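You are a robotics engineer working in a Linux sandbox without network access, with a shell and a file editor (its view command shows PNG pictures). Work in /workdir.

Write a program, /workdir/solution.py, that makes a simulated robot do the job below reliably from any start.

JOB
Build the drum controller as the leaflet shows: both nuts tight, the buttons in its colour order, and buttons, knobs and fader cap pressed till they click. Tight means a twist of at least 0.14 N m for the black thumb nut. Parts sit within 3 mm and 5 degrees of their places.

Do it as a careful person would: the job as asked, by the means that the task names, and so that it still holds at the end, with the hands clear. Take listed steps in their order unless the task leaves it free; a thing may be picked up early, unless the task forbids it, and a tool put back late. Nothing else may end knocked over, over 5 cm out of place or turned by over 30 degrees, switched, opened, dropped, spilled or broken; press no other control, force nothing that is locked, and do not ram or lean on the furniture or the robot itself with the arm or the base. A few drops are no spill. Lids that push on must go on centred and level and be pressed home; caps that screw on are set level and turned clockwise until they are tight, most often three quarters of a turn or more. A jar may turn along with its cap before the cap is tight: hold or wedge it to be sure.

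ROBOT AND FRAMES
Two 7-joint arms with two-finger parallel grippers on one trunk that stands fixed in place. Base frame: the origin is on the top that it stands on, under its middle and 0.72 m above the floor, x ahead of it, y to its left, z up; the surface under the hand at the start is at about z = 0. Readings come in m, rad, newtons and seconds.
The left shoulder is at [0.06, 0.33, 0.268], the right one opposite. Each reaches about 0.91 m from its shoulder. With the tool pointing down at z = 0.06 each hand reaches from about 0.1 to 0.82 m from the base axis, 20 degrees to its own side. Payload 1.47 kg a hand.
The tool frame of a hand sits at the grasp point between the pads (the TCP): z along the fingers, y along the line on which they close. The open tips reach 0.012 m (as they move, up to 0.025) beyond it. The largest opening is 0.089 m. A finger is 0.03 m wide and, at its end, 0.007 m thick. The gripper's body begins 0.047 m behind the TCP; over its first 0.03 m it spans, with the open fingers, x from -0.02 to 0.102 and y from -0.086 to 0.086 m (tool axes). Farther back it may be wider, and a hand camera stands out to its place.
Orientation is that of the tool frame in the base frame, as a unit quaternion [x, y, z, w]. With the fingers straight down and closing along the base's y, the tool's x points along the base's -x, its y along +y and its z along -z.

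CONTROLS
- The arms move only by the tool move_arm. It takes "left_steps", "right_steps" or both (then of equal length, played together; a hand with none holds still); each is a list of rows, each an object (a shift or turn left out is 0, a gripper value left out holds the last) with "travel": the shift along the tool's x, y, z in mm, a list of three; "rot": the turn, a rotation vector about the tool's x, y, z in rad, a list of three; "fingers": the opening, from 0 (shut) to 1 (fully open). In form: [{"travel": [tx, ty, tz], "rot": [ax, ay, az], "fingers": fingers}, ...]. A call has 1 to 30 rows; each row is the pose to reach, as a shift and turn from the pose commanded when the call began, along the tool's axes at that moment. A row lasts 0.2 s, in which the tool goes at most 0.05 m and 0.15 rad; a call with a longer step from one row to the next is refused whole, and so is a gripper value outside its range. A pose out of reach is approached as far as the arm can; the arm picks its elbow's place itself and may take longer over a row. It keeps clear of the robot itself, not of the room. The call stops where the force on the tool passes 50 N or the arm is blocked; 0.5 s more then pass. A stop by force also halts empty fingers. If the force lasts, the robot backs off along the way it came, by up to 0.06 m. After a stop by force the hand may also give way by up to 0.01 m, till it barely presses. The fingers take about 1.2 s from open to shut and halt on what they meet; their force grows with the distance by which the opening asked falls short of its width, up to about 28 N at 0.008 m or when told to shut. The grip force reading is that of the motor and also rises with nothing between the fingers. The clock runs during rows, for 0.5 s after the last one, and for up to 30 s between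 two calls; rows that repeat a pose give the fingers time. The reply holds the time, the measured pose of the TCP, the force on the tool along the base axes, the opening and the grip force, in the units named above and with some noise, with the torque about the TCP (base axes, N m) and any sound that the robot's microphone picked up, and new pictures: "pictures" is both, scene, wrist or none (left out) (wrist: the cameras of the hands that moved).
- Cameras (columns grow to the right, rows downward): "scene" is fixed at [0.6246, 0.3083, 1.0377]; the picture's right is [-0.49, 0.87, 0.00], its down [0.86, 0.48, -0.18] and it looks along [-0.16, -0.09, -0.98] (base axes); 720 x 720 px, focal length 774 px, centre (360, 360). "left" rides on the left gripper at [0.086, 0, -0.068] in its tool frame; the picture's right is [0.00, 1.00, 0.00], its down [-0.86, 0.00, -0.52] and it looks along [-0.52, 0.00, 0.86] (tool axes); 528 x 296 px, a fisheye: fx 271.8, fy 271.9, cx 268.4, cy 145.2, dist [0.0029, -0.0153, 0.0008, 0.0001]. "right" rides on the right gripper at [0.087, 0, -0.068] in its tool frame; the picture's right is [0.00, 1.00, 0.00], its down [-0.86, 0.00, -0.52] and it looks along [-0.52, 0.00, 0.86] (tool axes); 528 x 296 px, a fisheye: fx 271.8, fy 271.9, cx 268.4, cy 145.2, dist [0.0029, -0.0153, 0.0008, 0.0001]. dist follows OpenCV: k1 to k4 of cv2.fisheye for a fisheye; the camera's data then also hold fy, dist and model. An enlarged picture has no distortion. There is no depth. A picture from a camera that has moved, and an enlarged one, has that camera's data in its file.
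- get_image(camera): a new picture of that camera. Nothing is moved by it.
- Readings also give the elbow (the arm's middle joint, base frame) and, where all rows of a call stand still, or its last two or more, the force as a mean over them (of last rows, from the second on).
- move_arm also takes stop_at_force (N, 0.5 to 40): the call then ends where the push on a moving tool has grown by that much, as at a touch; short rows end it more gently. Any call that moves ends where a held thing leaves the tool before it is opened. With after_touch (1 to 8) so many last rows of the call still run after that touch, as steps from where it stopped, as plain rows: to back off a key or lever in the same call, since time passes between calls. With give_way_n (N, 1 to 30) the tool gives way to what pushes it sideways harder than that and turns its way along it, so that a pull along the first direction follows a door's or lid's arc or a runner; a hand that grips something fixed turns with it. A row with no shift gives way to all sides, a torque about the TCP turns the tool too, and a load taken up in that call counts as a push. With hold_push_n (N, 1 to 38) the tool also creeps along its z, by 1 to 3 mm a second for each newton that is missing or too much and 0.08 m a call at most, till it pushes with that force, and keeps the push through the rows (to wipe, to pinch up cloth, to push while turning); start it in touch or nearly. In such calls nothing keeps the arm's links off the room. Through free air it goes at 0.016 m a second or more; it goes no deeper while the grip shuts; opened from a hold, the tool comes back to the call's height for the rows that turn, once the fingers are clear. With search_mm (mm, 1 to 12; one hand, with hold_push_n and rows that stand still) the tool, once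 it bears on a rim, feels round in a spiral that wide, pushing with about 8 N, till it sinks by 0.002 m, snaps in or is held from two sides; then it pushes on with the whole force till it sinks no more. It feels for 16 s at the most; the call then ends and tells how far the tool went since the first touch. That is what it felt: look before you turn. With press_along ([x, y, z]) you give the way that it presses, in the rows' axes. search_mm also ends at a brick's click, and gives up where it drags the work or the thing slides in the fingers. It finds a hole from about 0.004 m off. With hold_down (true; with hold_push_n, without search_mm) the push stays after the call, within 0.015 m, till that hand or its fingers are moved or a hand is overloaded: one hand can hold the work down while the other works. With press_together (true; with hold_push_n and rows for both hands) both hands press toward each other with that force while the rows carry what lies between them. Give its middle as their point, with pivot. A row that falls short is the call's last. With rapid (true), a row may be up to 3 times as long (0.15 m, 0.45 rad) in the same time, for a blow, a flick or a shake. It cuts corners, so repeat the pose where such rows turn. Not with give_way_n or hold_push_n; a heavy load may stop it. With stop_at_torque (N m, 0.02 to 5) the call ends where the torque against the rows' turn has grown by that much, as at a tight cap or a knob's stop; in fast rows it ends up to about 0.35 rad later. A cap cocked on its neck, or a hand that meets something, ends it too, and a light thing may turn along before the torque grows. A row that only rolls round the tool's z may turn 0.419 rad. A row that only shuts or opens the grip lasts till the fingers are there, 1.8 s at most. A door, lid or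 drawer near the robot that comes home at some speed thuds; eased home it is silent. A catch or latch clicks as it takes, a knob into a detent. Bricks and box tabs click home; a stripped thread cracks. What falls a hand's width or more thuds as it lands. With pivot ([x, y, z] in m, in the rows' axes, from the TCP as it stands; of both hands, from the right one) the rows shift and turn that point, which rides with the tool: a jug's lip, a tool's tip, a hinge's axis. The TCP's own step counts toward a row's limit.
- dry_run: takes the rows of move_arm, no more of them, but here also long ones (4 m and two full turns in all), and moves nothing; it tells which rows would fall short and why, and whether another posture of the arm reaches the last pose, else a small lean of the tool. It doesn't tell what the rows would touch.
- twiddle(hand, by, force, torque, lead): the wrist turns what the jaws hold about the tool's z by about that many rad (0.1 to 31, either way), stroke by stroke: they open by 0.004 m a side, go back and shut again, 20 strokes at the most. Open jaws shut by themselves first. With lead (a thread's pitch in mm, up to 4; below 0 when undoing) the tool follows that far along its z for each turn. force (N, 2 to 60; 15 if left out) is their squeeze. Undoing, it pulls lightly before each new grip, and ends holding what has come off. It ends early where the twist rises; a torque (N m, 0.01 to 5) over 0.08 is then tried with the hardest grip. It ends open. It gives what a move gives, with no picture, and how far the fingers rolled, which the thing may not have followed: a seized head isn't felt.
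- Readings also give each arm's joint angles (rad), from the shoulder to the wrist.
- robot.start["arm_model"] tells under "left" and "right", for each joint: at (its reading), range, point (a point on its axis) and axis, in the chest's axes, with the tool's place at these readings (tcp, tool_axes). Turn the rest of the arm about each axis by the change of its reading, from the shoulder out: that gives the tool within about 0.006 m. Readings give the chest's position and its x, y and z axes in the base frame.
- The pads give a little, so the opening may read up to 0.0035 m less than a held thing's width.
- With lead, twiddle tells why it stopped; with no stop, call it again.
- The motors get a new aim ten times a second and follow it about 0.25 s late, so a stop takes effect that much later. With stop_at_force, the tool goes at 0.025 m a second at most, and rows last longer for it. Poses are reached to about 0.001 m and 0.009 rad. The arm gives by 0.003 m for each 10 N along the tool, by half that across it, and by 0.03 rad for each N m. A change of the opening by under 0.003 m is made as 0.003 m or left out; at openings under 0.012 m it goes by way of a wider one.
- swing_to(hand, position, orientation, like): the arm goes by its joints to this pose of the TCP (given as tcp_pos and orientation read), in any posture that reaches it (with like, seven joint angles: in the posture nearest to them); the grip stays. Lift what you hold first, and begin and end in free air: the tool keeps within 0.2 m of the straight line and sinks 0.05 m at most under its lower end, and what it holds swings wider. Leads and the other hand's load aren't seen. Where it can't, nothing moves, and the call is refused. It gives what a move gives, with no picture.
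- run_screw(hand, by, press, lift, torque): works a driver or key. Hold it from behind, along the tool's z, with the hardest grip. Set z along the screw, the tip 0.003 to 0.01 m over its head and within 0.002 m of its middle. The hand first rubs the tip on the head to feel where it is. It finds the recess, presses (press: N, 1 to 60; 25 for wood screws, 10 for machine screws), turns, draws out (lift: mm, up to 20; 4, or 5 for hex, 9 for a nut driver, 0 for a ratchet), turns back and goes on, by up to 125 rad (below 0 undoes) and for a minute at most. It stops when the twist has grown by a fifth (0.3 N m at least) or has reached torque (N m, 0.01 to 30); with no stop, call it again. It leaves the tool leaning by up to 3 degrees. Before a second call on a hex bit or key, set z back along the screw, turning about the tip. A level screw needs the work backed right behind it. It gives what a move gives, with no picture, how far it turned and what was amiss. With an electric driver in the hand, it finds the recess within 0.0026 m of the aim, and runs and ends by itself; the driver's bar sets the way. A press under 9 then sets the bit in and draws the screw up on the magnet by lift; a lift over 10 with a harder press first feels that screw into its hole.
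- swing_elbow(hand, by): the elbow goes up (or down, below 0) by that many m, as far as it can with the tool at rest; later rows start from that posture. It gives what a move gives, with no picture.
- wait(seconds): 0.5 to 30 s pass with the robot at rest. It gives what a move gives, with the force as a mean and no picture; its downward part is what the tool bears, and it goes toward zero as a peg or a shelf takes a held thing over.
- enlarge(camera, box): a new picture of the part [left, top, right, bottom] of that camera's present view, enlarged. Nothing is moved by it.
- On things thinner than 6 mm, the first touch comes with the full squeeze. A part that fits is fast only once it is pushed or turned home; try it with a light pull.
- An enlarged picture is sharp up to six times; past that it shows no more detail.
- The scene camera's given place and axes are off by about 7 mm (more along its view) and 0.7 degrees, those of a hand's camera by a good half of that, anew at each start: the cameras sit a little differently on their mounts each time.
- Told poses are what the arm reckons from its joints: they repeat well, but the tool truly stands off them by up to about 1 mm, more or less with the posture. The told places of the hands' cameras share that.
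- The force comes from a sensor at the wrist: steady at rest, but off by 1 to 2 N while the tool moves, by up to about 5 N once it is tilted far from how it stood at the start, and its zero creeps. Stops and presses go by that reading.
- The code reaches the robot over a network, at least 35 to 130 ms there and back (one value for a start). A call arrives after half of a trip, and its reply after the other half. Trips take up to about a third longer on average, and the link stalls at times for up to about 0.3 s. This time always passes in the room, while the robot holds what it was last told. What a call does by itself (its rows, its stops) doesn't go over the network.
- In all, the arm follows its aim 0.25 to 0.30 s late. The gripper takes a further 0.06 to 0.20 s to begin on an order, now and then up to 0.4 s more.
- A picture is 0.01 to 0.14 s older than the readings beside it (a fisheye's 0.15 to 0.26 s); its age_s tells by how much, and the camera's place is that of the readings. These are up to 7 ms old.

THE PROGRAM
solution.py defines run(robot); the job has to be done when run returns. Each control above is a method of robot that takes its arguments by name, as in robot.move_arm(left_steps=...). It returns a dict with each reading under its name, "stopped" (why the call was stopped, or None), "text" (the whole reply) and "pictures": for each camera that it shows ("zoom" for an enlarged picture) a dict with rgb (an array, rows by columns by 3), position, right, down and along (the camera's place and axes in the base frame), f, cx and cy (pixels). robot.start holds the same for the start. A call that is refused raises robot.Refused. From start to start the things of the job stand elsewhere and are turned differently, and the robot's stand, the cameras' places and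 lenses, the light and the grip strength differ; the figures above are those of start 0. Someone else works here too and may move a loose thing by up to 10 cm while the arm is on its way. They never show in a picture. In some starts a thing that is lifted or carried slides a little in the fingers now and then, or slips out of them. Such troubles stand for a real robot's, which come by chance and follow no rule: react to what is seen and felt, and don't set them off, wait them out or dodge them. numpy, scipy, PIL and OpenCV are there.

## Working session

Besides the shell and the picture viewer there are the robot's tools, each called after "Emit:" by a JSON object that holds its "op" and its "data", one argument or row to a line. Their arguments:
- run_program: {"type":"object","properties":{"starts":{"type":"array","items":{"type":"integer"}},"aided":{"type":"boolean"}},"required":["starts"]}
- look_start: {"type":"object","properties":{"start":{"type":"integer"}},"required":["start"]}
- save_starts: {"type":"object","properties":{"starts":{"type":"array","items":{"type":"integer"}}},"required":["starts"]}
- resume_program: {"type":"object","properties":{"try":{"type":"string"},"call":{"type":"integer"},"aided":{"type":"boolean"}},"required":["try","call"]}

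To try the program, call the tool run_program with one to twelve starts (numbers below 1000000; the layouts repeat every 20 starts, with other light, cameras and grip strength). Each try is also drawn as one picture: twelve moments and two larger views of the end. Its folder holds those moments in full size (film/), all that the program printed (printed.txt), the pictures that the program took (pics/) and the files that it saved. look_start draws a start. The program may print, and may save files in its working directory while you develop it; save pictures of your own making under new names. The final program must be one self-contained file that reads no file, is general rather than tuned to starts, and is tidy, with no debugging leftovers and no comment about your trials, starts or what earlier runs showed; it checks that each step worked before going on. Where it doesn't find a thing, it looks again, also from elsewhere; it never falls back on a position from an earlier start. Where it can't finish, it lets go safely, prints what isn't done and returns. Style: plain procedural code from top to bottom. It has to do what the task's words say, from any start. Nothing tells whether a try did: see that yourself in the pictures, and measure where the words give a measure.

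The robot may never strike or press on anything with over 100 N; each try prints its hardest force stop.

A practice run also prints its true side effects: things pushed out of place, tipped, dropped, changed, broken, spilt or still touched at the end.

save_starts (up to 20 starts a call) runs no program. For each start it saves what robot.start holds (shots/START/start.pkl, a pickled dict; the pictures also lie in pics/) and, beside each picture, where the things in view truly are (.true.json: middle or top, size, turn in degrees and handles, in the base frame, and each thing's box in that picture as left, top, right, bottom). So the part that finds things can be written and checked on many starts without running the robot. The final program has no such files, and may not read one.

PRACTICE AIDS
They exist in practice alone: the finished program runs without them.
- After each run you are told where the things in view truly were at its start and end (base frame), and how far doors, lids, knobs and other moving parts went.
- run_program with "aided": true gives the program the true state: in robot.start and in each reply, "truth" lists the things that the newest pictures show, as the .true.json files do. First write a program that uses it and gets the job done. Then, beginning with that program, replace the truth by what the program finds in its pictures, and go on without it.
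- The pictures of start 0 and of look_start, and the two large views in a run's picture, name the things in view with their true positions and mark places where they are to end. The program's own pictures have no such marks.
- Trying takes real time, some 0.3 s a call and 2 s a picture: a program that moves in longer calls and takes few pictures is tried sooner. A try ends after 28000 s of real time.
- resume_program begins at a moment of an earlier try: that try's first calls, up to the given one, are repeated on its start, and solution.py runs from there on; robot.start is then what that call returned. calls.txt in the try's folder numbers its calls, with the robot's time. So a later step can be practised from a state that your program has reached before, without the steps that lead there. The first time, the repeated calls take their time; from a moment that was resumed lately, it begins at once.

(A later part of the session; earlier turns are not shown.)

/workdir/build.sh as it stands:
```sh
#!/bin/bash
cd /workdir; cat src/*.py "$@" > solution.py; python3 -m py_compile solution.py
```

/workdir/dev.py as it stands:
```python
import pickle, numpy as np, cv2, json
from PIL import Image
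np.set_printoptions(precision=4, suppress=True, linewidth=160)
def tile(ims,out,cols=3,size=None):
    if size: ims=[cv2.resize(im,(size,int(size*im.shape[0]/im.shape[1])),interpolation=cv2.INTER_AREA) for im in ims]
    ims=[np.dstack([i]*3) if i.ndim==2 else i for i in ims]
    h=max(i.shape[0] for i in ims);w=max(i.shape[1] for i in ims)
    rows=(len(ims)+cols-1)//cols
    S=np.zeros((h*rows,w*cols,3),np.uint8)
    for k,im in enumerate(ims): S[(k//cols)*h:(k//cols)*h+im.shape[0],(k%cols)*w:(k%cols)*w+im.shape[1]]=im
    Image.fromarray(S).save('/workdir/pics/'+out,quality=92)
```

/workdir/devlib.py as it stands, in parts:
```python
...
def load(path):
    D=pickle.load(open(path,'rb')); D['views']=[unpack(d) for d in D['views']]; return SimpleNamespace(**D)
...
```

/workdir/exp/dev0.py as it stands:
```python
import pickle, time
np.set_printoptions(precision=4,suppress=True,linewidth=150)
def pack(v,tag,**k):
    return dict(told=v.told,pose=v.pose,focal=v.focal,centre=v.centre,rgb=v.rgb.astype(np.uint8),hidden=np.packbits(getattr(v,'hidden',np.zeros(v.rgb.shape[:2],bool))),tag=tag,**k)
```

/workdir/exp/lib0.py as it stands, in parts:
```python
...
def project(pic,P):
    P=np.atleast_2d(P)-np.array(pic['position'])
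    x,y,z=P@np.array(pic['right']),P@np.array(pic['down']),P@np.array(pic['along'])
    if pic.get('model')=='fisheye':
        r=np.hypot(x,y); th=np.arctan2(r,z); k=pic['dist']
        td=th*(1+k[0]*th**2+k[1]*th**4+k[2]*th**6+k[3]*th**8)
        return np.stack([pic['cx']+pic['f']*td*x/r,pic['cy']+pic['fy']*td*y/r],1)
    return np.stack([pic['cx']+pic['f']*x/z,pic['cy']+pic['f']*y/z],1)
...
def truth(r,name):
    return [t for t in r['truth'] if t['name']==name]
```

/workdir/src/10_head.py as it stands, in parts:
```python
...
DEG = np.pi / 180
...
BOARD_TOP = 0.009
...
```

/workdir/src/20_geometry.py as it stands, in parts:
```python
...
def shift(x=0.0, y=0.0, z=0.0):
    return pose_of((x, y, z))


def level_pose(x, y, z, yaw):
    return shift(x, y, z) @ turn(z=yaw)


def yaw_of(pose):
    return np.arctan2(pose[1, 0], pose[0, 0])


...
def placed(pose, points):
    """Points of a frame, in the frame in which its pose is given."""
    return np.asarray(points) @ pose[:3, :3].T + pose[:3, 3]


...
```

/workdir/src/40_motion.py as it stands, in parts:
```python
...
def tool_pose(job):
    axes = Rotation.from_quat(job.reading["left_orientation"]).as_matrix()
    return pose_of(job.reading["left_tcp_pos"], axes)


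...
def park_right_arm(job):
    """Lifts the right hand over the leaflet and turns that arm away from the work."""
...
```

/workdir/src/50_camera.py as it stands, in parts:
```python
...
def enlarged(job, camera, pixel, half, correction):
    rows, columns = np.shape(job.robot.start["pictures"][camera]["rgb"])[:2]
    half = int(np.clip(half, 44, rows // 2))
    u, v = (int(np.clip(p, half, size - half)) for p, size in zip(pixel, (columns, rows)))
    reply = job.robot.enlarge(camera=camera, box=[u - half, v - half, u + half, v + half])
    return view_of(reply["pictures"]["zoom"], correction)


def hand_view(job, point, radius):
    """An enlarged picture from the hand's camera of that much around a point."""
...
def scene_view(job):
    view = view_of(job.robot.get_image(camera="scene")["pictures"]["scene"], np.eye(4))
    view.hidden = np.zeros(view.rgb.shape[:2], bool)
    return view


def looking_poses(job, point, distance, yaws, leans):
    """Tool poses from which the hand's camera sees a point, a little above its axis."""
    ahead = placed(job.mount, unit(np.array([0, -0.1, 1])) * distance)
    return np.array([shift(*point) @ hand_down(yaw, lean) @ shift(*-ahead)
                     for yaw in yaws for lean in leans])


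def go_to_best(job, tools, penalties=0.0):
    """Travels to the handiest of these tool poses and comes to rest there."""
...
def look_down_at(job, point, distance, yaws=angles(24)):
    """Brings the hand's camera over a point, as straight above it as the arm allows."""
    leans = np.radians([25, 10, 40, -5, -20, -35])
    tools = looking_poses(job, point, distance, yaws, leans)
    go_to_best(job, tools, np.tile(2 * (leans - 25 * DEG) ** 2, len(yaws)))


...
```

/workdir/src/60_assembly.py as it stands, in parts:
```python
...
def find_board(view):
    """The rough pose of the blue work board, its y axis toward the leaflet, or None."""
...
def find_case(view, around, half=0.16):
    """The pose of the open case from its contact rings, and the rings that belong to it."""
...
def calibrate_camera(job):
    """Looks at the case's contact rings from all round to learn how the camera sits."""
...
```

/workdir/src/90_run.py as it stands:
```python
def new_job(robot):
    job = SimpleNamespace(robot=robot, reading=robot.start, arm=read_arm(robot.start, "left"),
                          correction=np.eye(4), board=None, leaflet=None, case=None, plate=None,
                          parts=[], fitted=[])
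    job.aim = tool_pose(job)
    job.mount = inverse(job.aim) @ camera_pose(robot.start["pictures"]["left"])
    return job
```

Emit:
{"op": "run_program", "data": {
  "starts": [0],
  "aided": true
}}

```text
start 0: the program ran to its end; ended at 379 s after 155 calls; force stops 0; side effects: none; picture: runs/011_start0/film.png
truly, at the start (base frame, m): controller case middle [0.51, 0.133, 0.035], turned 175.0 degrees; face plate middle [0.771, 0.11, 0.038], turned 175.0 degrees; black thumb nut middle [0.326, 0.337, 0.011], turned 176.0 degrees; black thumb nut middle [0.352, 0.123, 0.016], turned 65.0 degrees; red drum button middle [0.467, 0.297, 0.024], turned -108.0 degrees; red drum button middle [0.798, 0.261, 0.024], turned -152.0 degrees; yellow drum button middle [0.308, 0.209, 0.024], turned 6.0 degrees; white drum button middle [0.642, 0.274, 0.024], turned 155.0 degrees; blue drum button middle [0.588, 0.287, 0.024], turned 10.0 degrees; green drum button middle [0.384, 0.289, 0.024], turned 21.0 degrees; green drum button middle [0.695, 0.278, 0.024], turned -141.0 degrees; white drum button middle [0.512, 0.266, 0.024], turned 175.0 degrees; orange encoder knob middle [0.208, 0.117, 0.018], turned 126.0 degrees; orange encoder knob middle [0.236, 0.231, 0.018], turned 108.0 degrees; fader cap middle [0.355, 0.04, 0.017], turned -129.0 degrees; leaflet middle [0.387, -0.169, 0.133], turned 169.0 degrees
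truly, at the end (base frame, m): controller case middle [0.511, 0.133, 0.035], turned 175.0 degrees; face plate middle [0.511, 0.134, 0.06], turned 175.0 degrees; black thumb nut middle [0.326, 0.337, 0.011], turned 176.0 degrees; black thumb nut middle [0.408, 0.094, 0.055], turned -7.0 degrees; red drum button middle [0.468, 0.296, 0.024], turned -108.0 degrees; red drum button middle [0.798, 0.261, 0.024], turned -152.0 degrees; yellow drum button middle [0.309, 0.209, 0.024], turned 6.0 degrees; white drum button middle [0.643, 0.274, 0.024], turned 155.0 degrees; blue drum button middle [0.574, 0.13, 0.047], turned 10.0 degrees; green drum button middle [0.529, 0.134, 0.055], turned 18.0 degrees; green drum button middle [0.49, 0.137, 0.047], turned -143.0 degrees; white drum button middle [0.512, 0.266, 0.024], turned 175.0 degrees; orange encoder knob middle [0.566, 0.08, 0.058], turned 168.0 degrees; orange encoder knob middle [0.236, 0.23, 0.018], turned 108.0 degrees; fader cap middle [0.465, 0.089, 0.058], turned 175.0 degrees; blue work board middle [0.558, 0.154, 0.012], turned 175.0 degrees
 [-11.0, 5.7, 20.0] | left_mean force: [-8.83, 4.51, 15.41] | left_moment: [0.15, 0.2, 0.0] | left_width: 0.0201 | left_finger_force: 28.2
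== push30 345.6 left_tcp_pos: [0.5688, 0.0803, 0.0733] | left_wrist_force: [-9.8, 7.1, 26.1] | left_mean force: [-9.58, 6.43, 22.74] | left_moment: [0.17, 0.23, 0.0] | left_width: 0.0195 | left_finger_force: 28.1 | heard: snap
== push38 347.3 left_tcp_pos: [0.569, 0.0802, 0.0732] | left_wrist_force: [-16.6, 10.6, 38.7] | left_mean force: [-15.78, 10.14, 36.96] | left_moment: [0.24, 0.41, -0.02] | left_width: 0.0195 | left_finger_force: 28.2
{'name': 'orange encoder knob', 'centre': [0.566, 0.08, 0.058], 'size': [0.02, 0.02, 0.017], 'yaw': 168.0, 'tilt': 0, 'foot_top_z': [0.049, 0.066]}
== grip 357.8 left_tcp_pos: [0.355, 0.0401, 0.0385] | left_wrist_force: [-0.4, -0.3, -0.2] | left_mean force: [-0.36, -0.32, -0.2] | left_moment: [0.06, -0.06, 0.0] | left_width: 0.0221 | left_finger_force: 28.1
== over 364.7 left_tcp_pos: [0.4642, 0.0897, 0.0891] | left_wrist_force: [-0.1, 0.0, -0.1] | left_mean force: [-0.07, 0.02, -0.05] | left_moment: [0.01, -0.03, 0.0] | left_width: 0.0221 | left_finger_force: 28.2
== touch 366.1 left_tcp_pos: [0.4641, 0.0897, 0.0869] | left_wrist_force: [-0.6, 0.1, 0.1] | left_moment: [0.0, -0.03, -0.01] | left_width: 0.0221 | left_finger_force: 28.0 | stopped in row 4 (left hand): the force on the tool changed by as much as was asked; the commanded pose now lies on the row's line, as far along as the tool got
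== push10 367.7 left_tcp_pos: [0.4636, 0.0893, 0.08] | left_wrist_force: [-4.3, 0.8, 5.0] | left_mean force: [-3.14, 1.18, 4.56] | left_moment: [0.03, 0.07, 0.0] | left_width: 0.0221 | left_finger_force: 28.1
== push20 369.4 left_tcp_pos: [0.4638, 0.0892, 0.0798] | left_wrist_force: [-11.3, 5.2, 20.1] | left_mean force: [-10.77, 4.75, 18.57] | left_moment: [0.12, 0.25, 0.03] | left_width: 0.0221 | left_finger_force: 27.5
== push30 371.0 left_tcp_pos: [0.4637, 0.0894, 0.0785] | left_wrist_force: [-14.7, 8.5, 28.8] | left_mean force: [-14.5, 8.01, 27.93] | left_moment: [0.24, 0.27, 0.01] | left_width: 0.0221 | left_finger_force: 27.6 | heard: snap
== push38 372.7 left_tcp_pos: [0.466, 0.089, 0.0731] | left_wrist_force: [-14.9, 9.4, 37.7] | left_mean force: [-13.89, 8.61, 32.97] | left_moment: [0.27, 0.42, 0.0] | left_width: 0.0221 | left_finger_force: 27.6
{'name': 'fader cap', 'centre': [0.465, 0.089, 0.058], 'size': [0.014, 0.022, 0.015], 'yaw': 175.0, 'tilt': 0, 'foot_top_z': [0.051, 0.066]}
```

```bash
cd /workdir; sed 's/left_//g; s/; the commanded pose now.*//; s/the force on the tool changed by as much as was asked/F/' runs/011_start0/printed.txt | cut -c1-520 | head -52
```

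```text
plate [0.7715 0.1111 0.026 ] 174.75762373722813 0.961175
plate [0.7719 0.1108 0.026 ] 174.9171270876216 0.5937225
== grip 49.1 tcp_pos: [0.6733, 0.1227, 0.0555] | wrist_force: [-0.9, 0.2, -0.2] | mean force: [-0.53, 0.05, -0.06] | moment: [-0.07, 0.01, 0.01] | width: 0.0079 | finger_force: 27.8
== lift 52.8 tcp_pos: [0.6732, 0.1224, 0.1056] | wrist_force: [-0.1, -0.1, -2.8] | mean force: [-0.12, -0.03, -2.76] | moment: [0.05, 0.23, 0.0] | width: 0.0079 | finger_force: 28.0
held 0.62507606 [ 0.6088 -0.3583  0.3076] [ 0.1595  0.8396 -0.104 ]
err 0.8314917 [ 0.3533 -0.0926  7.494 ] [ 0.0058 -0.3566  0.235 ] [ 0.1591 -0.4991  6.8821  0.1536  0.3131  8.1143]
err 0.86187845 [ 0.0814  0.1364 -0.7006] [ 0.1034 -0.0973 -0.2397] [ 0.2831  0.5502 -0.7816  0.2811 -0.2784 -0.4461]
err 0.8374656 [-0.3513 -0.1502  0.2479] [0.0139 0.2221 0.1242] [-0.4544 -0.365   0.6435 -0.4563  0.0644 -0.1239]
err 0.8264463 [-0.1228 -0.1474  0.3012] [0.0138 0.1818 0.1428] [-0.2416 -0.3943  0.6271 -0.2432  0.0993 -0.0011]
{'name': 'face plate', 'centre': [0.51, 0.134, 0.078], 'size': [0.226, 0.146, 0.03], 'yaw': 175.0, 'tilt': 0, 'foot_top_z': [0.062, 0.094]}
== down 70.9 tcp_pos: [0.4109, 0.1462, 0.0777] | wrist_force: [-0.1, 0.1, -1.9] | moment: [-0.05, 0.12, 0.0] | width: 0.0079 | finger_force: 27.7 | stopped in row 11 (left hand): F
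[0.0002 0.0003 0.0185]
seat 0.76519334 [0.1396 0.2558 4.4972] [-0.1952  0.0553 -0.0528]
{'name': 'face plate', 'centre': [0.511, 0.134, 0.06], 'size': [0.226, 0.146, 0.03], 'yaw': 175.0, 'tilt': 0, 'foot_top_z': [0.045, 0.075]}
== grip 83.8 tcp_pos: [0.3521, 0.123, 0.0392] | wrist_force: [0.0, -0.1, 0.2] | mean force: [-0.12, -0.08, 0.08] | moment: [0.01, 0.0, 0.02] | width: 0.0221 | finger_force: 28.0
== over 89.6 tcp_pos: [0.4075, 0.095, 0.0895] | wrist_force: [0.1, -0.3, -0.1] | mean force: [0.15, -0.29, -0.08] | moment: [0.05, 0.02, 0.01] | width: 0.0221 | finger_force: 27.4
== touch 91.7 tcp_pos: [0.4075, 0.0946, 0.0842] | wrist_force: [-1.0, -0.4, -0.2] | moment: [0.01, -0.01, 0.0] | width: 0.0221 | finger_force: 27.8 | stopped in row 7 (left hand): F
== push 93.3 tcp_pos: [0.4075, 0.0946, 0.0842] | wrist_force: [-2.7, 1.1, 4.3] | mean force: [-2.9, 1.26, 4.78] | moment: [0.04, 0.04, -0.01] | width: 0.0221 | finger_force: 27.7
== twiddle 155.8 tcp_pos: [0.4076, 0.0945, 0.0823] | wrist_force: [0.0, -0.2, -0.2] | mean force: [0.11, -0.37, -0.88] | moment: [0.04, 0.01, 0.0] | width: 0.0327 | finger_force: 0.1 | fingers rolled: 19.024 | strokes: 7
== twiddle 215.8 tcp_pos: [0.4073, 0.0951, 0.0805] | wrist_force: [0.3, -0.1, -0.5] | mean force: [0.34, -0.18, -0.82] | moment: [0.01, 0.04, 0.0] | width: 0.0337 | finger_force: 0.0 | fingers rolled: 15.708 | strokes: 6
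== twiddle 249.3 tcp_pos: [0.4078, 0.0947, 0.0794] | wrist_force: [-0.1, -0.1, -0.6] | mean force: [-0.17, -0.05, 0.06] | moment: [0.0, -0.01, -0.01] | width: 0.0327 | finger_force: 0.1 | fingers rolled: 3.299 | strokes: 4 | stopped: the twist at the wrist rose to the torque asked for
{'name': 'black thumb nut', 'centre': [0.407, 0.095, 0.055], 'size': [0.022, 0.022, 0.014], 'yaw': -7.0, 'tilt': 0, 'foot_top_z': [0.048, 0.062]}
== grip 259.4 tcp_pos: [0.5885, 0.2867, 0.0556] | wrist_force: [-0.2, -0.1, -0.5] | mean force: [-0.27, -0.03, -0.36] | moment: [0.01, -0.05, -0.01] | width: 0.0224 | finger_force: 27.5
== over 266.7 tcp_pos: [0.5734, 0.1295, 0.0976] | wrist_force: [0.0, 0.0, -0.3] | mean force: [-0.04, 0.06, -0.24] | moment: [-0.01, 0.0, -0.01] | width: 0.0224 | finger_force: 27.8
== touch 268.3 tcp_pos: [0.5736, 0.13, 0.0934] | wrist_force: [-0.4, 0.6, 0.1] | moment: [0.01, -0.03, 0.0] | width: 0.0224 | finger_force: 27.5 | stopped in row 5 (left hand): F
== search 272.3 tcp_pos: [0.5742, 0.1304, 0.0776] | wrist_force: [-0.9, 0.4, 1.5] | mean force: [-2.46, 1.9, 8.24] | moment: [0.05, -0.02, 0.0] | width: 0.0224 | finger_force: 27.7 | the left tool went since the first touch: [-0.0003, 0.0006, -0.0158] | stopped in row 5 (left hand): it sank and bears again, or is held from two sides; the commanded pose is now the measured one
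{'name': 'blue drum button', 'centre': [0.574, 0.131, 0.047], 'size': [0.029, 0.029, 0.03], 'yaw': 10.0, 'tilt': 0, 'foot_top_z': [0.031, 0.062]}
== grip 282.1 tcp_pos: [0.384, 0.289, 0.0552] | wrist_force: [-0.3, 0.1, -0.1] | mean force: [-0.26, 0.14, -0.14] | moment: [-0.02, -0.05, 0.0] | width: 0.0228 | finger_force: 28.1
== over 289.9 tcp_pos: [0.5315, 0.1334, 0.098] | wrist_force: [-0.1, -0.4, -0.5] | mean force: [-0.06, -0.4, -0.45] | moment: [0.06, -0.02, -0.01] | width: 0.0228 | finger_force: 28.2
== touch 291.4 tcp_pos: [0.532, 0.1336, 0.0935] | wrist_force: [-0.2, 0.0, -0.1] | moment: [0.04, 0.01, -0.01] | width: 0.0228 | finger_force: 27.6 | stopped in row 5 (left hand): F
== push10 293.1 tcp_pos: [0.532, 0.1336, 0.0935] | wrist_force: [-3.7, 2.5, 8.9] | mean force: [-4.19, 2.5, 9.16] | moment: [0.07, 0.08, -0.03] | width: 0.0228 | finger_force: 27.9
== push20 294.7 tcp_pos: [0.5321, 0.1335, 0.0935] | wrist_force: [-9.5, 5.0, 20.4] | mean force: [-8.88, 4.63, 18.85] | moment: [0.15, 0.26, 0.0] | width: 0.0228 | finger_force: 28.2
== push30 296.4 tcp_pos: [0.5328, 0.1329, 0.0932] | wrist_force: [-13.3, 5.5, 29.2] | mean force: [-13.32, 5.84, 28.51] | moment: [0.23, 0.31, 0.02] | width: 0.0228 | finger_force: 28.2
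== push38 298.0 tcp_pos: [0.533, 0.1329, 0.0929] | wrist_force: [-18.2, 7.5, 38.4] | mean force: [-17.59, 7.19, 37.07] | moment: [0.33, 0.39, 0.08] | width: 0.0228 | finger_force: 27.7
{'name': 'green drum button', 'centre': [0.529, 0.134, 0.055], 'size': [0.029, 0.029, 0.03], 'yaw': 22.0, 'tilt': 41, 'foot_top_z': [0.031, 0.079]}
== grip 308.1 tcp_pos: [0.6949, 0.2778, 0.0555] | wrist_force: [-0.3, 0.2, -0.3] | mean force: [-0.31, 0.08, -0.39] | moment: [-0.01, -0.05, 0.0] | width: 0.0228 | finger_force: 28.4
== over 314.3 tcp_pos: [0.4898, 0.1374, 0.0977] | wrist_force: [-0.3, 0.0, -0.2] | mean force: [-0.31, 0.06, -0.2] | moment: [0.0, -0.05, 0.0] | width: 0.0228 | finger_force: 27.4
== touch 316.0 tcp_pos: [0.4903, 0.1376, 0.0933] | wrist_force: [-0.6, 0.1, -0.4] | moment: [0.04, -0.05, 0.0] | width: 0.0228 | finger_force: 27.9 | stopped in row 5 (left hand): F
== touch36 322.6 tcp_pos: [0.4903, 0.1377, 0.077] | wrist_force: [-12.3, 7.2, 28.8] | moment: [0.23, 0.24, 0.03] | width: 0.0228 | finger_force: 27.8
{'name': 'green drum button', 'centre': [0.49, 0.138, 0.047], 'size': [0.029, 0.029, 0.03], 'yaw': -143.0, 'tilt': 0, 'foot_top_z': [0.031, 0.062]}
== grip 332.7 tcp_pos: [0.2083, 0.1174, 0.0395] | wrist_force: [-0.1, -0.1, -0.4] | mean force: [-0.07, -0.05, -0.27] | moment: [0.01, -0.01, -0.01] | width: 0.0201 | finger_force: 28.1
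== over 339.3 tcp_pos: [0.5652, 0.0803, 0.0924] | wrist_force: [0.1, 0.0, -0.4] | mean force: [0.05, 0.02, -0.45] | moment: [0.01, 0.01, -0.01] | width: 0.0201 | finger_force: 27.9
== touch 340.7 tcp_pos: [0.5652, 0.0803, 0.0894] | wrist_force: [-0.7, -0.1, 0.0] | moment: [0.05, -0.04, -0.01] | width: 0.0201 | finger_force: 27.4 | stopped in row 4 (left hand): F
== push10 342.4 tcp_pos: [0.5658, 0.0803, 0.0869] | wrist_force: [0.2, 0.2, 0.2] | mean force: [-5.16, 2.16, 8.87] | moment: [-0.05, -0.03, -0.01] | width: 0.0201 | finger_force: 28.0
== push20 344.0 tcp_pos: [0.566, 0.0802, 0.0807] | wrist_force: [-11.0, 5.7, 20.0] | mean force: [-8.83, 4.51, 15.41] | moment: [0.15, 0.2, 0.0] | width: 0.0201 | finger_force: 28.2
== push30 345.6 tcp_pos: [0.5688, 0.0803, 0.0733] | wrist_force: [-9.8, 7.1, 26.1] | mean force: [-9.58, 6.43, 22.74] | moment: [0.17, 0.23, 0.0] | width: 0.0195 | finger_force: 28.1 | heard: snap
== push38 347.3 tcp_pos: [0.569, 0.0802, 0.0732] | wrist_force: [-16.6, 10.6, 38.7] | mean force: [-15.78, 10.14, 36.96] | moment: [0.24, 0.41, -0.02] | width: 0.0195 | finger_force: 28.2
{'name': 'orange encoder knob', 'centre': [0.566, 0.08, 0.058], 'size': [0.02, 0.02, 0.017], 'yaw': 168.0, 'tilt': 0, 'foot_top_z': [0.049, 0.066]}
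== grip 357.8 tcp_pos: [0.355, 0.0401, 0.0385] | wrist_force: [-0.4, -0.3, -0.2] | mean force: [-0.36, -0.32, -0.2] | moment: [0.06, -0.06, 0.0] | width: 0.0221 | finger_force: 28.1
== over 364.7 tcp_pos: [0.4642, 0.0897, 0.0891] | wrist_force: [-0.1, 0.0, -0.1] | mean force: [-0.07, 0.02, -0.05] | moment: [0.01, -0.03, 0.0] | width: 0.0221 | finger_force: 28.2
== touch 366.1 tcp_pos: [0.4641, 0.0897, 0.0869] | wrist_force: [-0.6, 0.1, 0.1] | moment: [0.0, -0.03, -0.01] | width: 0.0221 | finger_force: 28.0 | stopped in row 4 (left hand): F
== push10 367.7 tcp_pos: [0.4636, 0.0893, 0.08] | wrist_force: [-4.3, 0.8, 5.0] | mean force: [-3.14, 1.18, 4.56] | moment: [0.03, 0.07, 0.0] | width: 0.0221 | finger_force: 28.1
```

```bash
cd /workdir
cat > exp/collect.py <<'EOF'
def run(robot):
    t0=time.time()
    job=new_job(robot); D=[]; T=robot.start['truth']
    park_right_arm(job)
    v=scene_view(job); D.append(pack(v,'scene'))
    job.board=find_board(v); job.leaflet=job.board@shift(0,0.168,-BOARD_TOP)
    L=[t for t in T if t['name']=='leaflet'][0]; Lp=level_pose(*L['centre'][:2],0,L['yaw']*DEG)
    D.append(pack(enlarged(job,'scene',project(v,placed(Lp,(0.13,-0.06,0.05))),70,np.eye(4)),'leaflet'))
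    look_down_at(job,job.board[:3,3],0.33)
    v=hand_view(job,job.board[:3,3],0.17); D.append(pack(v,'first'))
    job.case,n,_=find_case(v,job.board[:3,3])
    calibrate_camera(job)
    for x,y in ((-0.28,-0.11),(-0.28,0.09),(-0.08,0.09),(-0.08,-0.11),(0.12,-0.11),(0.12,0.09),(0.32,0.09),(0.32,-0.11)):
        P=placed(job.board,(x,y,0))
        try: look_down_at(job,P,0.3)
        except Trouble as e: print('station',x,y,e); continue
        D.append(pack(hand_view(job,P,0.16),'survey',tool=tool_pose(job)))
    job.leaflet=Lp@shift(0,-0.0965,0)
    seen=set()
    for i,t in enumerate(T):
        if t['size'][0]>0.05: continue
        odd=t['tilt']>5 or t['foot_top_z'][0]<0.005
        if not odd and t['name'] in seen: continue
        seen.add(t['name'])
        P=np.array(t['centre'])
        try:
            look_down_at(job,P,0.17)
            D.append(pack(hand_view(job,P,0.04),'close',thing=i,tool=tool_pose(job)))
            if t['tilt']>5 or 'cap' in t['name'] or 'nut' in t['name']:
                y=yaw_of(tool_pose(job))
                go_to_best(job,looking_poses(job,P,0.17,y+np.radians([50,70,90,-50,-70,-90]),np.radians([-15,0,-30])))
                D.append(pack(hand_view(job,P,0.04),'close',thing=i,tool=tool_pose(job)))
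        except Trouble as e: print('trouble',t['name'],t['centre'],e)
    board=[t for t in job.robot.get_image(camera='left')['truth'] if 'board' in t['name']]
    pickle.dump(dict(views=D,truth=T,board=board,rough=job.board,correction=job.correction,case=job.case,mount=job.mount),open('data.pkl','wb'))
    print('time',time.time()-t0)
EOF
./build.sh exp/dev0.py exp/collect.py
```

```text
(no output)
```

Emit:
{"op": "run_program", "data": {
  "starts": [21,22,25,29,30,31,33,36,37,39],
  "aided": true
}}

```text
start 21: the program ran to its end; ended at 98 s after 88 calls; force stops 0; side effects: none; picture: runs/012_start21/film.png
truly, at the start (base frame, m): controller case middle [0.465, 0.163, 0.035], turned 179.0 degrees; face plate middle [0.727, 0.161, 0.038], turned 179.0 degrees; black thumb nut middle [0.235, 0.294, 0.016], turned 99.0 degrees; black thumb nut middle [0.244, 0.178, 0.016], turned -133.0 degrees; red drum button middle [0.396, 0.297, 0.024], turned 179.0 degrees; red drum button middle [0.738, 0.272, 0.024], turned 113.0 degrees; yellow drum button middle [0.181, 0.329, 0.024], turned -144.0 degrees; white drum button middle [0.531, 0.367, 0.014], turned -173.0 degrees; blue drum button middle [0.585, 0.273, 0.024], turned 66.0 degrees; green drum button middle [0.111, 0.169, 0.015], turned 58.0 degrees; green drum button middle [0.519, 0.284, 0.024], turned 74.0 degrees; white drum button middle [0.756, 0.327, 0.024], turned 163.0 degrees; orange encoder knob middle [0.188, 0.251, 0.018], turned -104.0 degrees; orange encoder knob middle [0.445, 0.303, 0.018], turned 1.0 degrees; fader cap middle [0.334, 0.027, 0.011], turned -34.0 degrees; leaflet middle [0.586, -0.125, 0.133], turned -178.0 degrees
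truly, at the end (base frame, m): controller case middle [0.465, 0.163, 0.035], turned 179.0 degrees; face plate middle [0.727, 0.161, 0.038], turned 179.0 degrees; black thumb nut middle [0.235, 0.294, 0.016], turned 99.0 degrees; black thumb nut middle [0.244, 0.178, 0.016], turned -133.0 degrees; red drum button middle [0.396, 0.297, 0.024], turned 179.0 degrees; red drum button middle [0.738, 0.272, 0.024], turned 113.0 degrees; yellow drum button middle [0.181, 0.329, 0.024], turned -144.0 degrees; white drum button middle [0.531, 0.367, 0.014], turned -173.0 degrees; blue drum button middle [0.585, 0.273, 0.024], turned 66.0 degrees; green drum button middle [0.111, 0.169, 0.015], turned 58.0 degrees; green drum button middle [0.519, 0.284, 0.024], turned 74.0 degrees; white drum button middle [0.756, 0.327, 0.024], turned 163.0 degrees; orange encoder knob middle [0.188, 0.251, 0.018], turned -104.0 degrees; orange encoder knob middle [0.445, 0.303, 0.018], turned 1.0 degrees; fader cap middle [0.334, 0.027, 0.011], turned -34.0 degrees; blue work board middle [0.51, 0.188, 0.012], turned 179.0 degrees
time 105.09687948226929

start 22: the program ran to its end; ended at 112 s after 92 calls; force stops 0; side effects: none; picture: runs/012_start22/film.png
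truly, at the start (base frame, m): controller case middle [0.492, 0.131, 0.035], turned -104.0 degrees; face plate middle [0.713, 0.113, 0.038], turned 171.0 degrees; black thumb nut middle [0.149, 0.245, 0.011], turned 81.0 degrees; black thumb nut middle [0.254, 0.153, 0.016], turned -6.0 degrees; red drum button middle [0.264, 0.234, 0.024], turned 117.0 degrees; red drum button middle [0.752, 0.255, 0.024], turned 134.0 degrees; yellow drum button middle [0.322, 0.304, 0.024], turned 19.0 degrees; white drum button middle [0.387, 0.22, 0.024], turned -45.0 degrees; blue drum button middle [0.651, 0.273, 0.024], turned 62.0 degrees; green drum button middle [0.22, 0.3, 0.024], turned -129.0 degrees; green drum button middle [0.517, 0.34, 0.014], turned -176.0 degrees; white drum button middle [0.467, 0.289, 0.024], turned 171.0 degrees; orange encoder knob middle [0.35, 0.162, 0.018], turned -79.0 degrees; orange encoder knob middle [0.263, 0.355, 0.018], turned -179.0 degrees; fader cap middle [0.346, 0.072, 0.017], turned -139.0 degrees; leaflet middle [0.569, -0.16, 0.133], turned 165.0 degrees
truly, at the end (base frame, m): controller case middle [0.492, 0.131, 0.035], turned -104.0 degrees; face plate middle [0.713, 0.113, 0.038], turned 171.0 degrees; black thumb nut middle [0.149, 0.245, 0.011], turned 81.0 degrees; black thumb nut middle [0.254, 0.153, 0.016], turned -6.0 degrees; red drum button middle [0.264, 0.234, 0.024], turned 117.0 degrees; red drum button middle [0.752, 0.255, 0.024], turned 134.0 degrees; yellow drum button middle [0.322, 0.304, 0.024], turned 19.0 degrees; white drum button middle [0.387, 0.22, 0.024], turned -45.0 degrees; blue drum button middle [0.651, 0.273, 0.024], turned 62.0 degrees; green drum button middle [0.22, 0.3,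 0.024], turned -129.0 degrees; green drum button middle [0.517, 0.34, 0.014], turned -176.0 degrees; white drum button middle [0.467, 0.289, 0.024], turned 171.0 degrees; orange encoder knob middle [0.35, 0.162, 0.018], turned -79.0 degrees; orange encoder knob middle [0.263, 0.355, 0.018], turned -179.0 degrees; fader cap middle [0.346, 0.072, 0.017], turned -139.0 degrees; blue work board middle [0.503, 0.173, 0.012], turned 171.0 degrees
time 113.30655860900879

start 25: the program ran to its end; ended at 120 s after 106 calls; force stops 0; side effects: none; picture: runs/012_start25/film.png
truly, at the start (base frame, m): controller case middle [0.492, 0.161, 0.035], turned 177.0 degrees; face plate middle [0.753, 0.15, 0.038], turned 177.0 degrees; black thumb nut middle [0.287, 0.268, 0.016], turned 119.0 degrees; black thumb nut middle [0.229, 0.169, 0.016], turned 35.0 degrees; red drum button middle [0.309, 0.15, 0.024], turned -59.0 degrees; red drum button middle [0.77, 0.257, 0.024], turned -94.0 degrees; yellow drum button middle [0.211, 0.245, 0.024], turned 76.0 degrees; white drum button middle [0.558, 0.279, 0.024], turned 180.0 degrees; blue drum button middle [0.438, 0.363, 0.014], turned 108.0 degrees; green drum button middle [0.217, 0.293, 0.024], turned -174.0 degrees; green drum button middle [0.618, 0.36, 0.014], turned 167.0 degrees; white drum button middle [0.664, 0.352, 0.014], turned -168.0 degrees; orange encoder knob middle [0.327, 0.228, 0.018], turned 165.0 degrees; orange encoder knob middle [0.403, 0.354, 0.01], turned 1.0 degrees; fader cap middle [0.427, 0.053, 0.017], turned -105.0 degrees; leaflet middle [0.492, -0.129, 0.133], turned 163.0 degrees
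truly, at the end (base frame, m): controller case middle [0.492, 0.161, 0.035], turned 177.0 degrees; face plate middle [0.753, 0.15, 0.038], turned 177.0 degrees; black thumb nut middle [0.287, 0.268, 0.016], turned 119.0 degrees; black thumb nut middle [0.229, 0.169, 0.016], turned 35.0 degrees; red drum button middle [0.309, 0.15, 0.024], turned -59.0 degrees; red drum button middle [0.77, 0.257, 0.024], turned -94.0 degrees; yellow drum button middle [0.211, 0.245, 0.024], turned 76.0 degrees; white drum button middle [0.558, 0.279, 0.024], turned 180.0 degrees; blue drum button middle [0.438, 0.363, 0.014], turned 108.0 degrees; green drum button middle [0.217, 0.293, 0.024], turned -174.0 degrees; green drum button middle [0.618, 0.36, 0.014], turned 167.0 degrees; white drum button middle [0.664, 0.352, 0.014], turned -168.0 degrees; orange encoder knob middle [0.327, 0.228, 0.018], turned 165.0 degrees; orange encoder knob middle [0.403, 0.354, 0.01], turned 1.0 degrees; fader cap middle [0.427, 0.053, 0.017], turned -105.0 degrees; leaflet middle [0.492, -0.129, 0.133], turned 163.0 degrees
time 124.56421732902527

start 29: the simulator could not run this start; take another

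start 30: the program ran to its end; ended at 115 s after 97 calls; force stops 0; side effects: none; picture: runs/012_start30/film.png
truly, at the start (base frame, m): controller case middle [0.483, 0.17, 0.035], turned 180.0 degrees; face plate middle [0.745, 0.168, 0.038], turned 180.0 degrees; black thumb nut middle [0.246, 0.182, 0.016], turned 73.0 degrees; black thumb nut middle [0.293, 0.193, 0.016], turned 108.0 degrees; red drum button middle [0.271, 0.368, 0.014], turned 170.0 degrees; red drum button middle [0.517, 0.364, 0.015], turned 20.0 degrees; yellow drum button middle [0.184, 0.181, 0.024], turned -12.0 degrees; white drum button middle [0.586, 0.359, 0.014], turned -12.0 degrees; blue drum button middle [0.354, 0.288, 0.024], turned -73.0 degrees; green drum button middle [0.668, 0.311, 0.024], turned 69.0 degrees; green drum button middle [0.822, 0.276, 0.024], turned 144.0 degrees; white drum button middle [0.466, 0.278, 0.024], turned -84.0 degrees; orange encoder knob middle [0.358, 0.363, 0.01], turned -178.0 degrees; orange encoder knob middle [0.192, 0.251, 0.018], turned 93.0 degrees; fader cap middle [0.241, 0.131, 0.017], turned 86.0 degrees; leaflet middle [0.405, -0.131, 0.133], turned 171.0 degrees
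truly, at the end (base frame, m): controller case middle [0.483, 0.17, 0.035], turned 180.0 degrees; face plate middle [0.745, 0.168, 0.038], turned 180.0 degrees; black thumb nut middle [0.246, 0.182, 0.016], turned 73.0 degrees; black thumb nut middle [0.293, 0.193, 0.016], turned 108.0 degrees; red drum button middle [0.271, 0.368, 0.014], turned 170.0 degrees; red drum button middle [0.517, 0.364, 0.015], turned 20.0 degrees; yellow drum button middle [0.184, 0.181, 0.024], turned -12.0 degrees; white drum button middle [0.586, 0.359, 0.014], turned -12.0 degrees; blue drum button middle [0.354, 0.288, 0.024], turned -73.0 degrees; green drum button middle [0.668, 0.311, 0.024], turned 69.0 degrees; green drum button middle [0.822, 0.276, 0.024], turned 144.0 degrees; white drum button middle [0.466, 0.278, 0.024], turned -84.0 degrees; orange encoder knob middle [0.358, 0.363, 0.01], turned -178.0 degrees; orange encoder knob middle [0.192, 0.251, 0.018], turned 93.0 degrees; fader cap middle [0.241, 0.131, 0.017], turned 86.0 degrees; leaflet middle [0.405, -0.131, 0.133], turned 171.0 degrees
time 120.04338455200195

start 31: the program ran to its end; ended at 112 s after 97 calls; force stops 0; side effects: none; picture: runs/012_start31/film.png
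truly, at the start (base frame, m): controller case middle [0.509, 0.138, 0.035], turned -98.0 degrees; face plate middle [0.771, 0.16, 0.038], turned 178.0 degrees; black thumb nut middle [0.559, 0.287, 0.016], turned -20.0 degrees; black thumb nut middle [0.281, 0.281, 0.016], turned -152.0 degrees; red drum button middle [0.393, 0.259, 0.024], turned -7.0 degrees; red drum button middle [0.782, 0.361, 0.014], turned -13.0 degrees; yellow drum button middle [0.234, 0.312, 0.024], turned -118.0 degrees; white drum button middle [0.487, 0.373, 0.014], turned 11.0 degrees; blue drum button middle [0.637, 0.324, 0.024], turned 112.0 degrees; green drum button middle [0.24, 0.197, 0.024], turned -24.0 degrees; green drum button middle [0.365, 0.165, 0.024], turned 87.0 degrees; white drum button middle [0.379, 0.317, 0.024], turned 25.0 degrees; orange encoder knob middle [0.237, 0.258, 0.018], turned 27.0 degrees; orange encoder knob middle [0.163, 0.195, 0.009], turned -146.0 degrees; fader cap middle [0.384, 0.038, 0.011], turned -2.0 degrees; leaflet middle [0.515, -0.154, 0.133], turned 166.0 degrees
truly, at the end (base frame, m): controller case middle [0.509, 0.138, 0.035], turned -98.0 degrees; face plate middle [0.771, 0.16, 0.038], turned 178.0 degrees; black thumb nut middle [0.559, 0.287, 0.016], turned -20.0 degrees; black thumb nut middle [0.281, 0.281, 0.016], turned -152.0 degrees; red drum button middle [0.393, 0.259, 0.024], turned -7.0 degrees; red drum button middle [0.782, 0.361, 0.014], turned -13.0 degrees; yellow drum button middle [0.234, 0.312, 0.024], turned -118.0 degrees; white drum button middle [0.487, 0.373, 0.014], turned 11.0 degrees; blue drum button middle [0.637, 0.324, 0.024], turned 112.0 degrees; green drum button middle [0.24, 0.197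, 0.024], turned -24.0 degrees; green drum button middle [0.365, 0.165, 0.024], turned 87.0 degrees; white drum button middle [0.379, 0.317, 0.024], turned 25.0 degrees; orange encoder knob middle [0.237, 0.258, 0.018], turned 27.0 degrees; orange encoder knob middle [0.163, 0.195, 0.009], turned -146.0 degrees; fader cap middle [0.384, 0.038, 0.011], turned -2.0 degrees; leaflet middle [0.515, -0.154, 0.133], turned 166.0 degrees
time 114.06927061080933

start 33: the program ran to its end; ended at 102 s after 86 calls; force stops 0; side effects: none; picture: runs/012_start33/film.png
truly, at the start (base frame, m): controller case middle [0.551, 0.135, 0.035], turned 169.0 degrees; face plate middle [0.808, 0.087, 0.038], turned 169.0 degrees; black thumb nut middle [0.309, 0.298, 0.016], turned 143.0 degrees; black thumb nut middle [0.417, 0.239, 0.016], turned 152.0 degrees; red drum button middle [0.27, 0.224, 0.024], turned -132.0 degrees; red drum button middle [0.838, 0.211, 0.024], turned 118.0 degrees; yellow drum button middle [0.552, 0.266, 0.024], turned 109.0 degrees; white drum button middle [0.685, 0.266, 0.024], turned -112.0 degrees; blue drum button middle [0.901, 0.194, 0.024], turned -85.0 degrees; green drum button middle [0.264, 0.144, 0.024], turned -172.0 degrees; green drum button middle [0.61, 0.282, 0.024], turned 124.0 degrees; white drum button middle [0.347, 0.193, 0.024], turned 154.0 degrees; orange encoder knob middle [0.459, 0.286, 0.018], turned -150.0 degrees; orange encoder knob middle [0.307, 0.337, 0.018], turned -7.0 degrees; fader cap middle [0.402, 0.009, 0.008], turned 60.0 degrees; leaflet middle [0.429, -0.171, 0.133], turned 172.0 degrees
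truly, at the end (base frame, m): controller case middle [0.551, 0.135, 0.035], turned 169.0 degrees; face plate middle [0.808, 0.087, 0.038], turned 169.0 degrees; black thumb nut middle [0.309, 0.298, 0.016], turned 143.0 degrees; black thumb nut middle [0.417, 0.239, 0.016], turned 152.0 degrees; red drum button middle [0.27, 0.224, 0.024], turned -132.0 degrees; red drum button middle [0.838, 0.211, 0.024], turned 118.0 degrees; yellow drum button middle [0.552, 0.266, 0.024], turned 109.0 degrees; white drum button middle [0.685, 0.266, 0.024], turned -112.0 degrees; blue drum button middle [0.901, 0.194, 0.024], turned -85.0 degrees; green drum button middle [0.264, 0.144, 0.024], turned -172.0 degrees; green drum button middle [0.61, 0.282, 0.024], turned 124.0 degrees; white drum button middle [0.347, 0.193, 0.024], turned 154.0 degrees; orange encoder knob middle [0.459, 0.286, 0.018], turned -150.0 degrees; orange encoder knob middle [0.307, 0.337, 0.018], turned -7.0 degrees; fader cap middle [0.402, 0.009, 0.008], turned 60.0 degrees; leaflet middle [0.429, -0.171, 0.133], turned 172.0 degrees
time 104.70231461524963

start 36: the program ran to its end; ended at 116 s after 103 calls; force stops 0; side effects: none; picture: runs/012_start36/film.png
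truly, at the start (base frame, m): controller case middle [0.455, 0.227, 0.035], turned -176.0 degrees; face plate middle [0.716, 0.245, 0.038], turned -176.0 degrees; black thumb nut middle [0.29, 0.407, 0.011], turned -177.0 degrees; black thumb nut middle [0.141, 0.182, 0.011], turned 102.0 degrees; red drum button middle [0.228, 0.287, 0.024], turned 152.0 degrees; red drum button middle [0.765, 0.404, 0.024], turned -71.0 degrees; yellow drum button middle [0.166, 0.401, 0.014], turned 12.0 degrees; white drum button middle [0.377, 0.425, 0.014], turned -6.0 degrees; blue drum button middle [0.551, 0.425, 0.014], turned 148.0 degrees; green drum button middle [0.316, 0.351, 0.024], turned -176.0 degrees; green drum button middle [0.494, 0.397, 0.024], turned -82.0 degrees; white drum button middle [0.224, 0.337, 0.024], turned 101.0 degrees; orange encoder knob middle [0.565, 0.371, 0.018], turned -88.0 degrees; orange encoder knob middle [0.185, 0.241, 0.018], turned -19.0 degrees; fader cap middle [0.361, 0.081, 0.007], turned 138.0 degrees; leaflet middle [0.521, -0.093, 0.133], turned -157.0 degrees
truly, at the end (base frame, m): controller case middle [0.455, 0.227, 0.035], turned -176.0 degrees; face plate middle [0.716, 0.245, 0.038], turned -176.0 degrees; black thumb nut middle [0.29, 0.407, 0.011], turned -177.0 degrees; black thumb nut middle [0.141, 0.182, 0.011], turned 102.0 degrees; red drum button middle [0.228, 0.287, 0.024], turned 152.0 degrees; red drum button middle [0.765, 0.404, 0.024], turned -71.0 degrees; yellow drum button middle [0.166, 0.401, 0.014], turned 12.0 degrees; white drum button middle [0.377, 0.425, 0.014], turned -6.0 degrees; blue drum button middle [0.551, 0.425, 0.014], turned 148.0 degrees; green drum button middle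 [0.316, 0.351, 0.024], turned -176.0 degrees; green drum button middle [0.494, 0.397, 0.024], turned -82.0 degrees; white drum button middle [0.224, 0.337, 0.024], turned 101.0 degrees; orange encoder knob middle [0.565, 0.371, 0.018], turned -88.0 degrees; orange encoder knob middle [0.185, 0.241, 0.018], turned -19.0 degrees; fader cap middle [0.361, 0.081, 0.007], turned 138.0 degrees; leaflet middle [0.521, -0.093, 0.133], turned -157.0 degrees
time 122.6996750831604

start 37: the program ran to its end; ended at 112 s after 95 calls; force stops 0; side effects: none; picture: runs/012_start37/film.png
truly, at the start (base frame, m): controller case middle [0.48, 0.206, 0.035], turned -178.0 degrees; face plate middle [0.742, 0.217, 0.038], turned -178.0 degrees; black thumb nut middle [0.23, 0.294, 0.016], turned 58.0 degrees; black thumb nut middle [0.241, 0.403, 0.007], turned 169.0 degrees; red drum button middle [0.71, 0.333, 0.024], turned -132.0 degrees; red drum button middle [0.456, 0.342, 0.024], turned -156.0 degrees; yellow drum button middle [0.207, 0.242, 0.024], turned 132.0 degrees; white drum button middle [0.695, 0.415, 0.014], turned -174.0 degrees; blue drum button middle [0.559, 0.409, 0.014], turned -5.0 degrees; green drum button middle [0.292, 0.331, 0.024], turned -148.0 degrees; green drum button middle [0.801, 0.369, 0.024], turned -173.0 degrees; white drum button middle [0.511, 0.332, 0.024], turned 168.0 degrees; orange encoder knob middle [0.124, 0.245, 0.009], turned 60.0 degrees; orange encoder knob middle [0.358, 0.345, 0.018], turned 106.0 degrees; fader cap middle [0.329, 0.146, 0.017], turned 49.0 degrees; leaflet middle [0.519, -0.073, 0.133], turned 172.0 degrees
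truly, at the end (base frame, m): controller case middle [0.48, 0.206, 0.035], turned -178.0 degrees; face plate middle [0.742, 0.217, 0.038], turned -178.0 degrees; black thumb nut middle [0.23, 0.294, 0.016], turned 58.0 degrees; black thumb nut middle [0.241, 0.403, 0.007], turned 169.0 degrees; red drum button middle [0.71, 0.333, 0.024], turned -132.0 degrees; red drum button middle [0.456, 0.342, 0.024], turned -156.0 degrees; yellow drum button middle [0.207, 0.242, 0.024], turned 132.0 degrees; white drum button middle [0.695, 0.415, 0.014], turned -174.0 degrees; blue drum button middle [0.559, 0.409, 0.014], turned -5.0 degrees; green drum button middle [0.292, 0.331, 0.024], turned -148.0 degrees; green drum button middle [0.801, 0.369, 0.024], turned -173.0 degrees; white drum button middle [0.511, 0.332, 0.024], turned 168.0 degrees; orange encoder knob middle [0.124, 0.245, 0.009], turned 60.0 degrees; orange encoder knob middle [0.358, 0.345, 0.018], turned 106.0 degrees; fader cap middle [0.329, 0.146, 0.017], turned 49.0 degrees; blue work board middle [0.524, 0.233, 0.012], turned -178.0 degrees
time 113.9621787071228

start 39: the program ran to its end; ended at 125 s after 103 calls; force stops 0; side effects: none; picture: runs/012_start39/film.png
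truly, at the start (base frame, m): controller case middle [0.497, 0.154, 0.035], turned 175.0 degrees; face plate middle [0.758, 0.13, 0.038], turned 175.0 degrees; black thumb nut middle [0.474, 0.341, 0.009], turned 168.0 degrees; black thumb nut middle [0.298, 0.362, 0.007], turned -45.0 degrees; red drum button middle [0.245, 0.262, 0.024], turned 46.0 degrees; red drum button middle [0.603, 0.276, 0.024], turned -123.0 degrees; yellow drum button middle [0.325, 0.213, 0.024], turned 27.0 degrees; white drum button middle [0.542, 0.28, 0.024], turned -5.0 degrees; blue drum button middle [0.677, 0.341, 0.014], turned 170.0 degrees; green drum button middle [0.314, 0.139, 0.024], turned 45.0 degrees; green drum button middle [0.821, 0.317, 0.014], turned -7.0 degrees; white drum button middle [0.396, 0.295, 0.024], turned -42.0 degrees; orange encoder knob middle [0.365, 0.366, 0.01], turned 161.0 degrees; orange encoder knob middle [0.215, 0.206, 0.018], turned -160.0 degrees; fader cap middle [0.347, 0.079, 0.017], turned -60.0 degrees; leaflet middle [0.461, -0.157, 0.133], turned 179.0 degrees
truly, at the end (base frame, m): controller case middle [0.497, 0.154, 0.035], turned 175.0 degrees; face plate middle [0.758, 0.13, 0.038], turned 175.0 degrees; black thumb nut middle [0.474, 0.341, 0.009], turned 168.0 degrees; black thumb nut middle [0.298, 0.362, 0.007], turned -45.0 degrees; red drum button middle [0.245, 0.262, 0.024], turned 46.0 degrees; red drum button middle [0.603, 0.276, 0.024], turned -123.0 degrees; yellow drum button middle [0.325, 0.213, 0.024], turned 27.0 degrees; white drum button middle [0.542, 0.28, 0.024], turned -5.0 degrees; blue drum button middle [0.677, 0.341, 0.014], turned 170.0 degrees; green drum button middle [0.314, 0.139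, 0.024], turned 45.0 degrees; green drum button middle [0.821, 0.317, 0.014], turned -7.0 degrees; white drum button middle [0.396, 0.295, 0.024], turned -42.0 degrees; orange encoder knob middle [0.365, 0.366, 0.01], turned 161.0 degrees; orange encoder knob middle [0.215, 0.206, 0.018], turned -160.0 degrees; fader cap middle [0.347, 0.079, 0.017], turned -60.0 degrees; blue work board middle [0.544, 0.175, 0.012], turned 175.0 degrees
trouble green drum button [0.821, 0.317, 0.014] no pose to look from is in reach
time 123.00443458557129
```

```bash
cd /workdir && cat > exp/v1.py <<'EOF'
import sys; sys.path.insert(0,'/workdir')
from devlib import *
L=[];C={}
for f in sorted(glob.glob('runs/012_*/data.pkl')):
    D=load(f)
    for v in D.views:
        if v.tag=='leaflet': L.append(v.rgb.astype(np.uint8))
    seen=set()
    for v in D.views:
        if v.tag=='close' and v.thing not in seen:
            seen.add(v.thing); C.setdefault(D.truth[v.thing]['name'],[]).append(v.rgb[84:-84,84:-84].astype(np.uint8))
tile(L,'a.jpg',5,260)
tile([im for k in C for im in C[k]],'b.jpg',12,120)
EOF
python3 exp/v1.py
```

```text
(no output)
```

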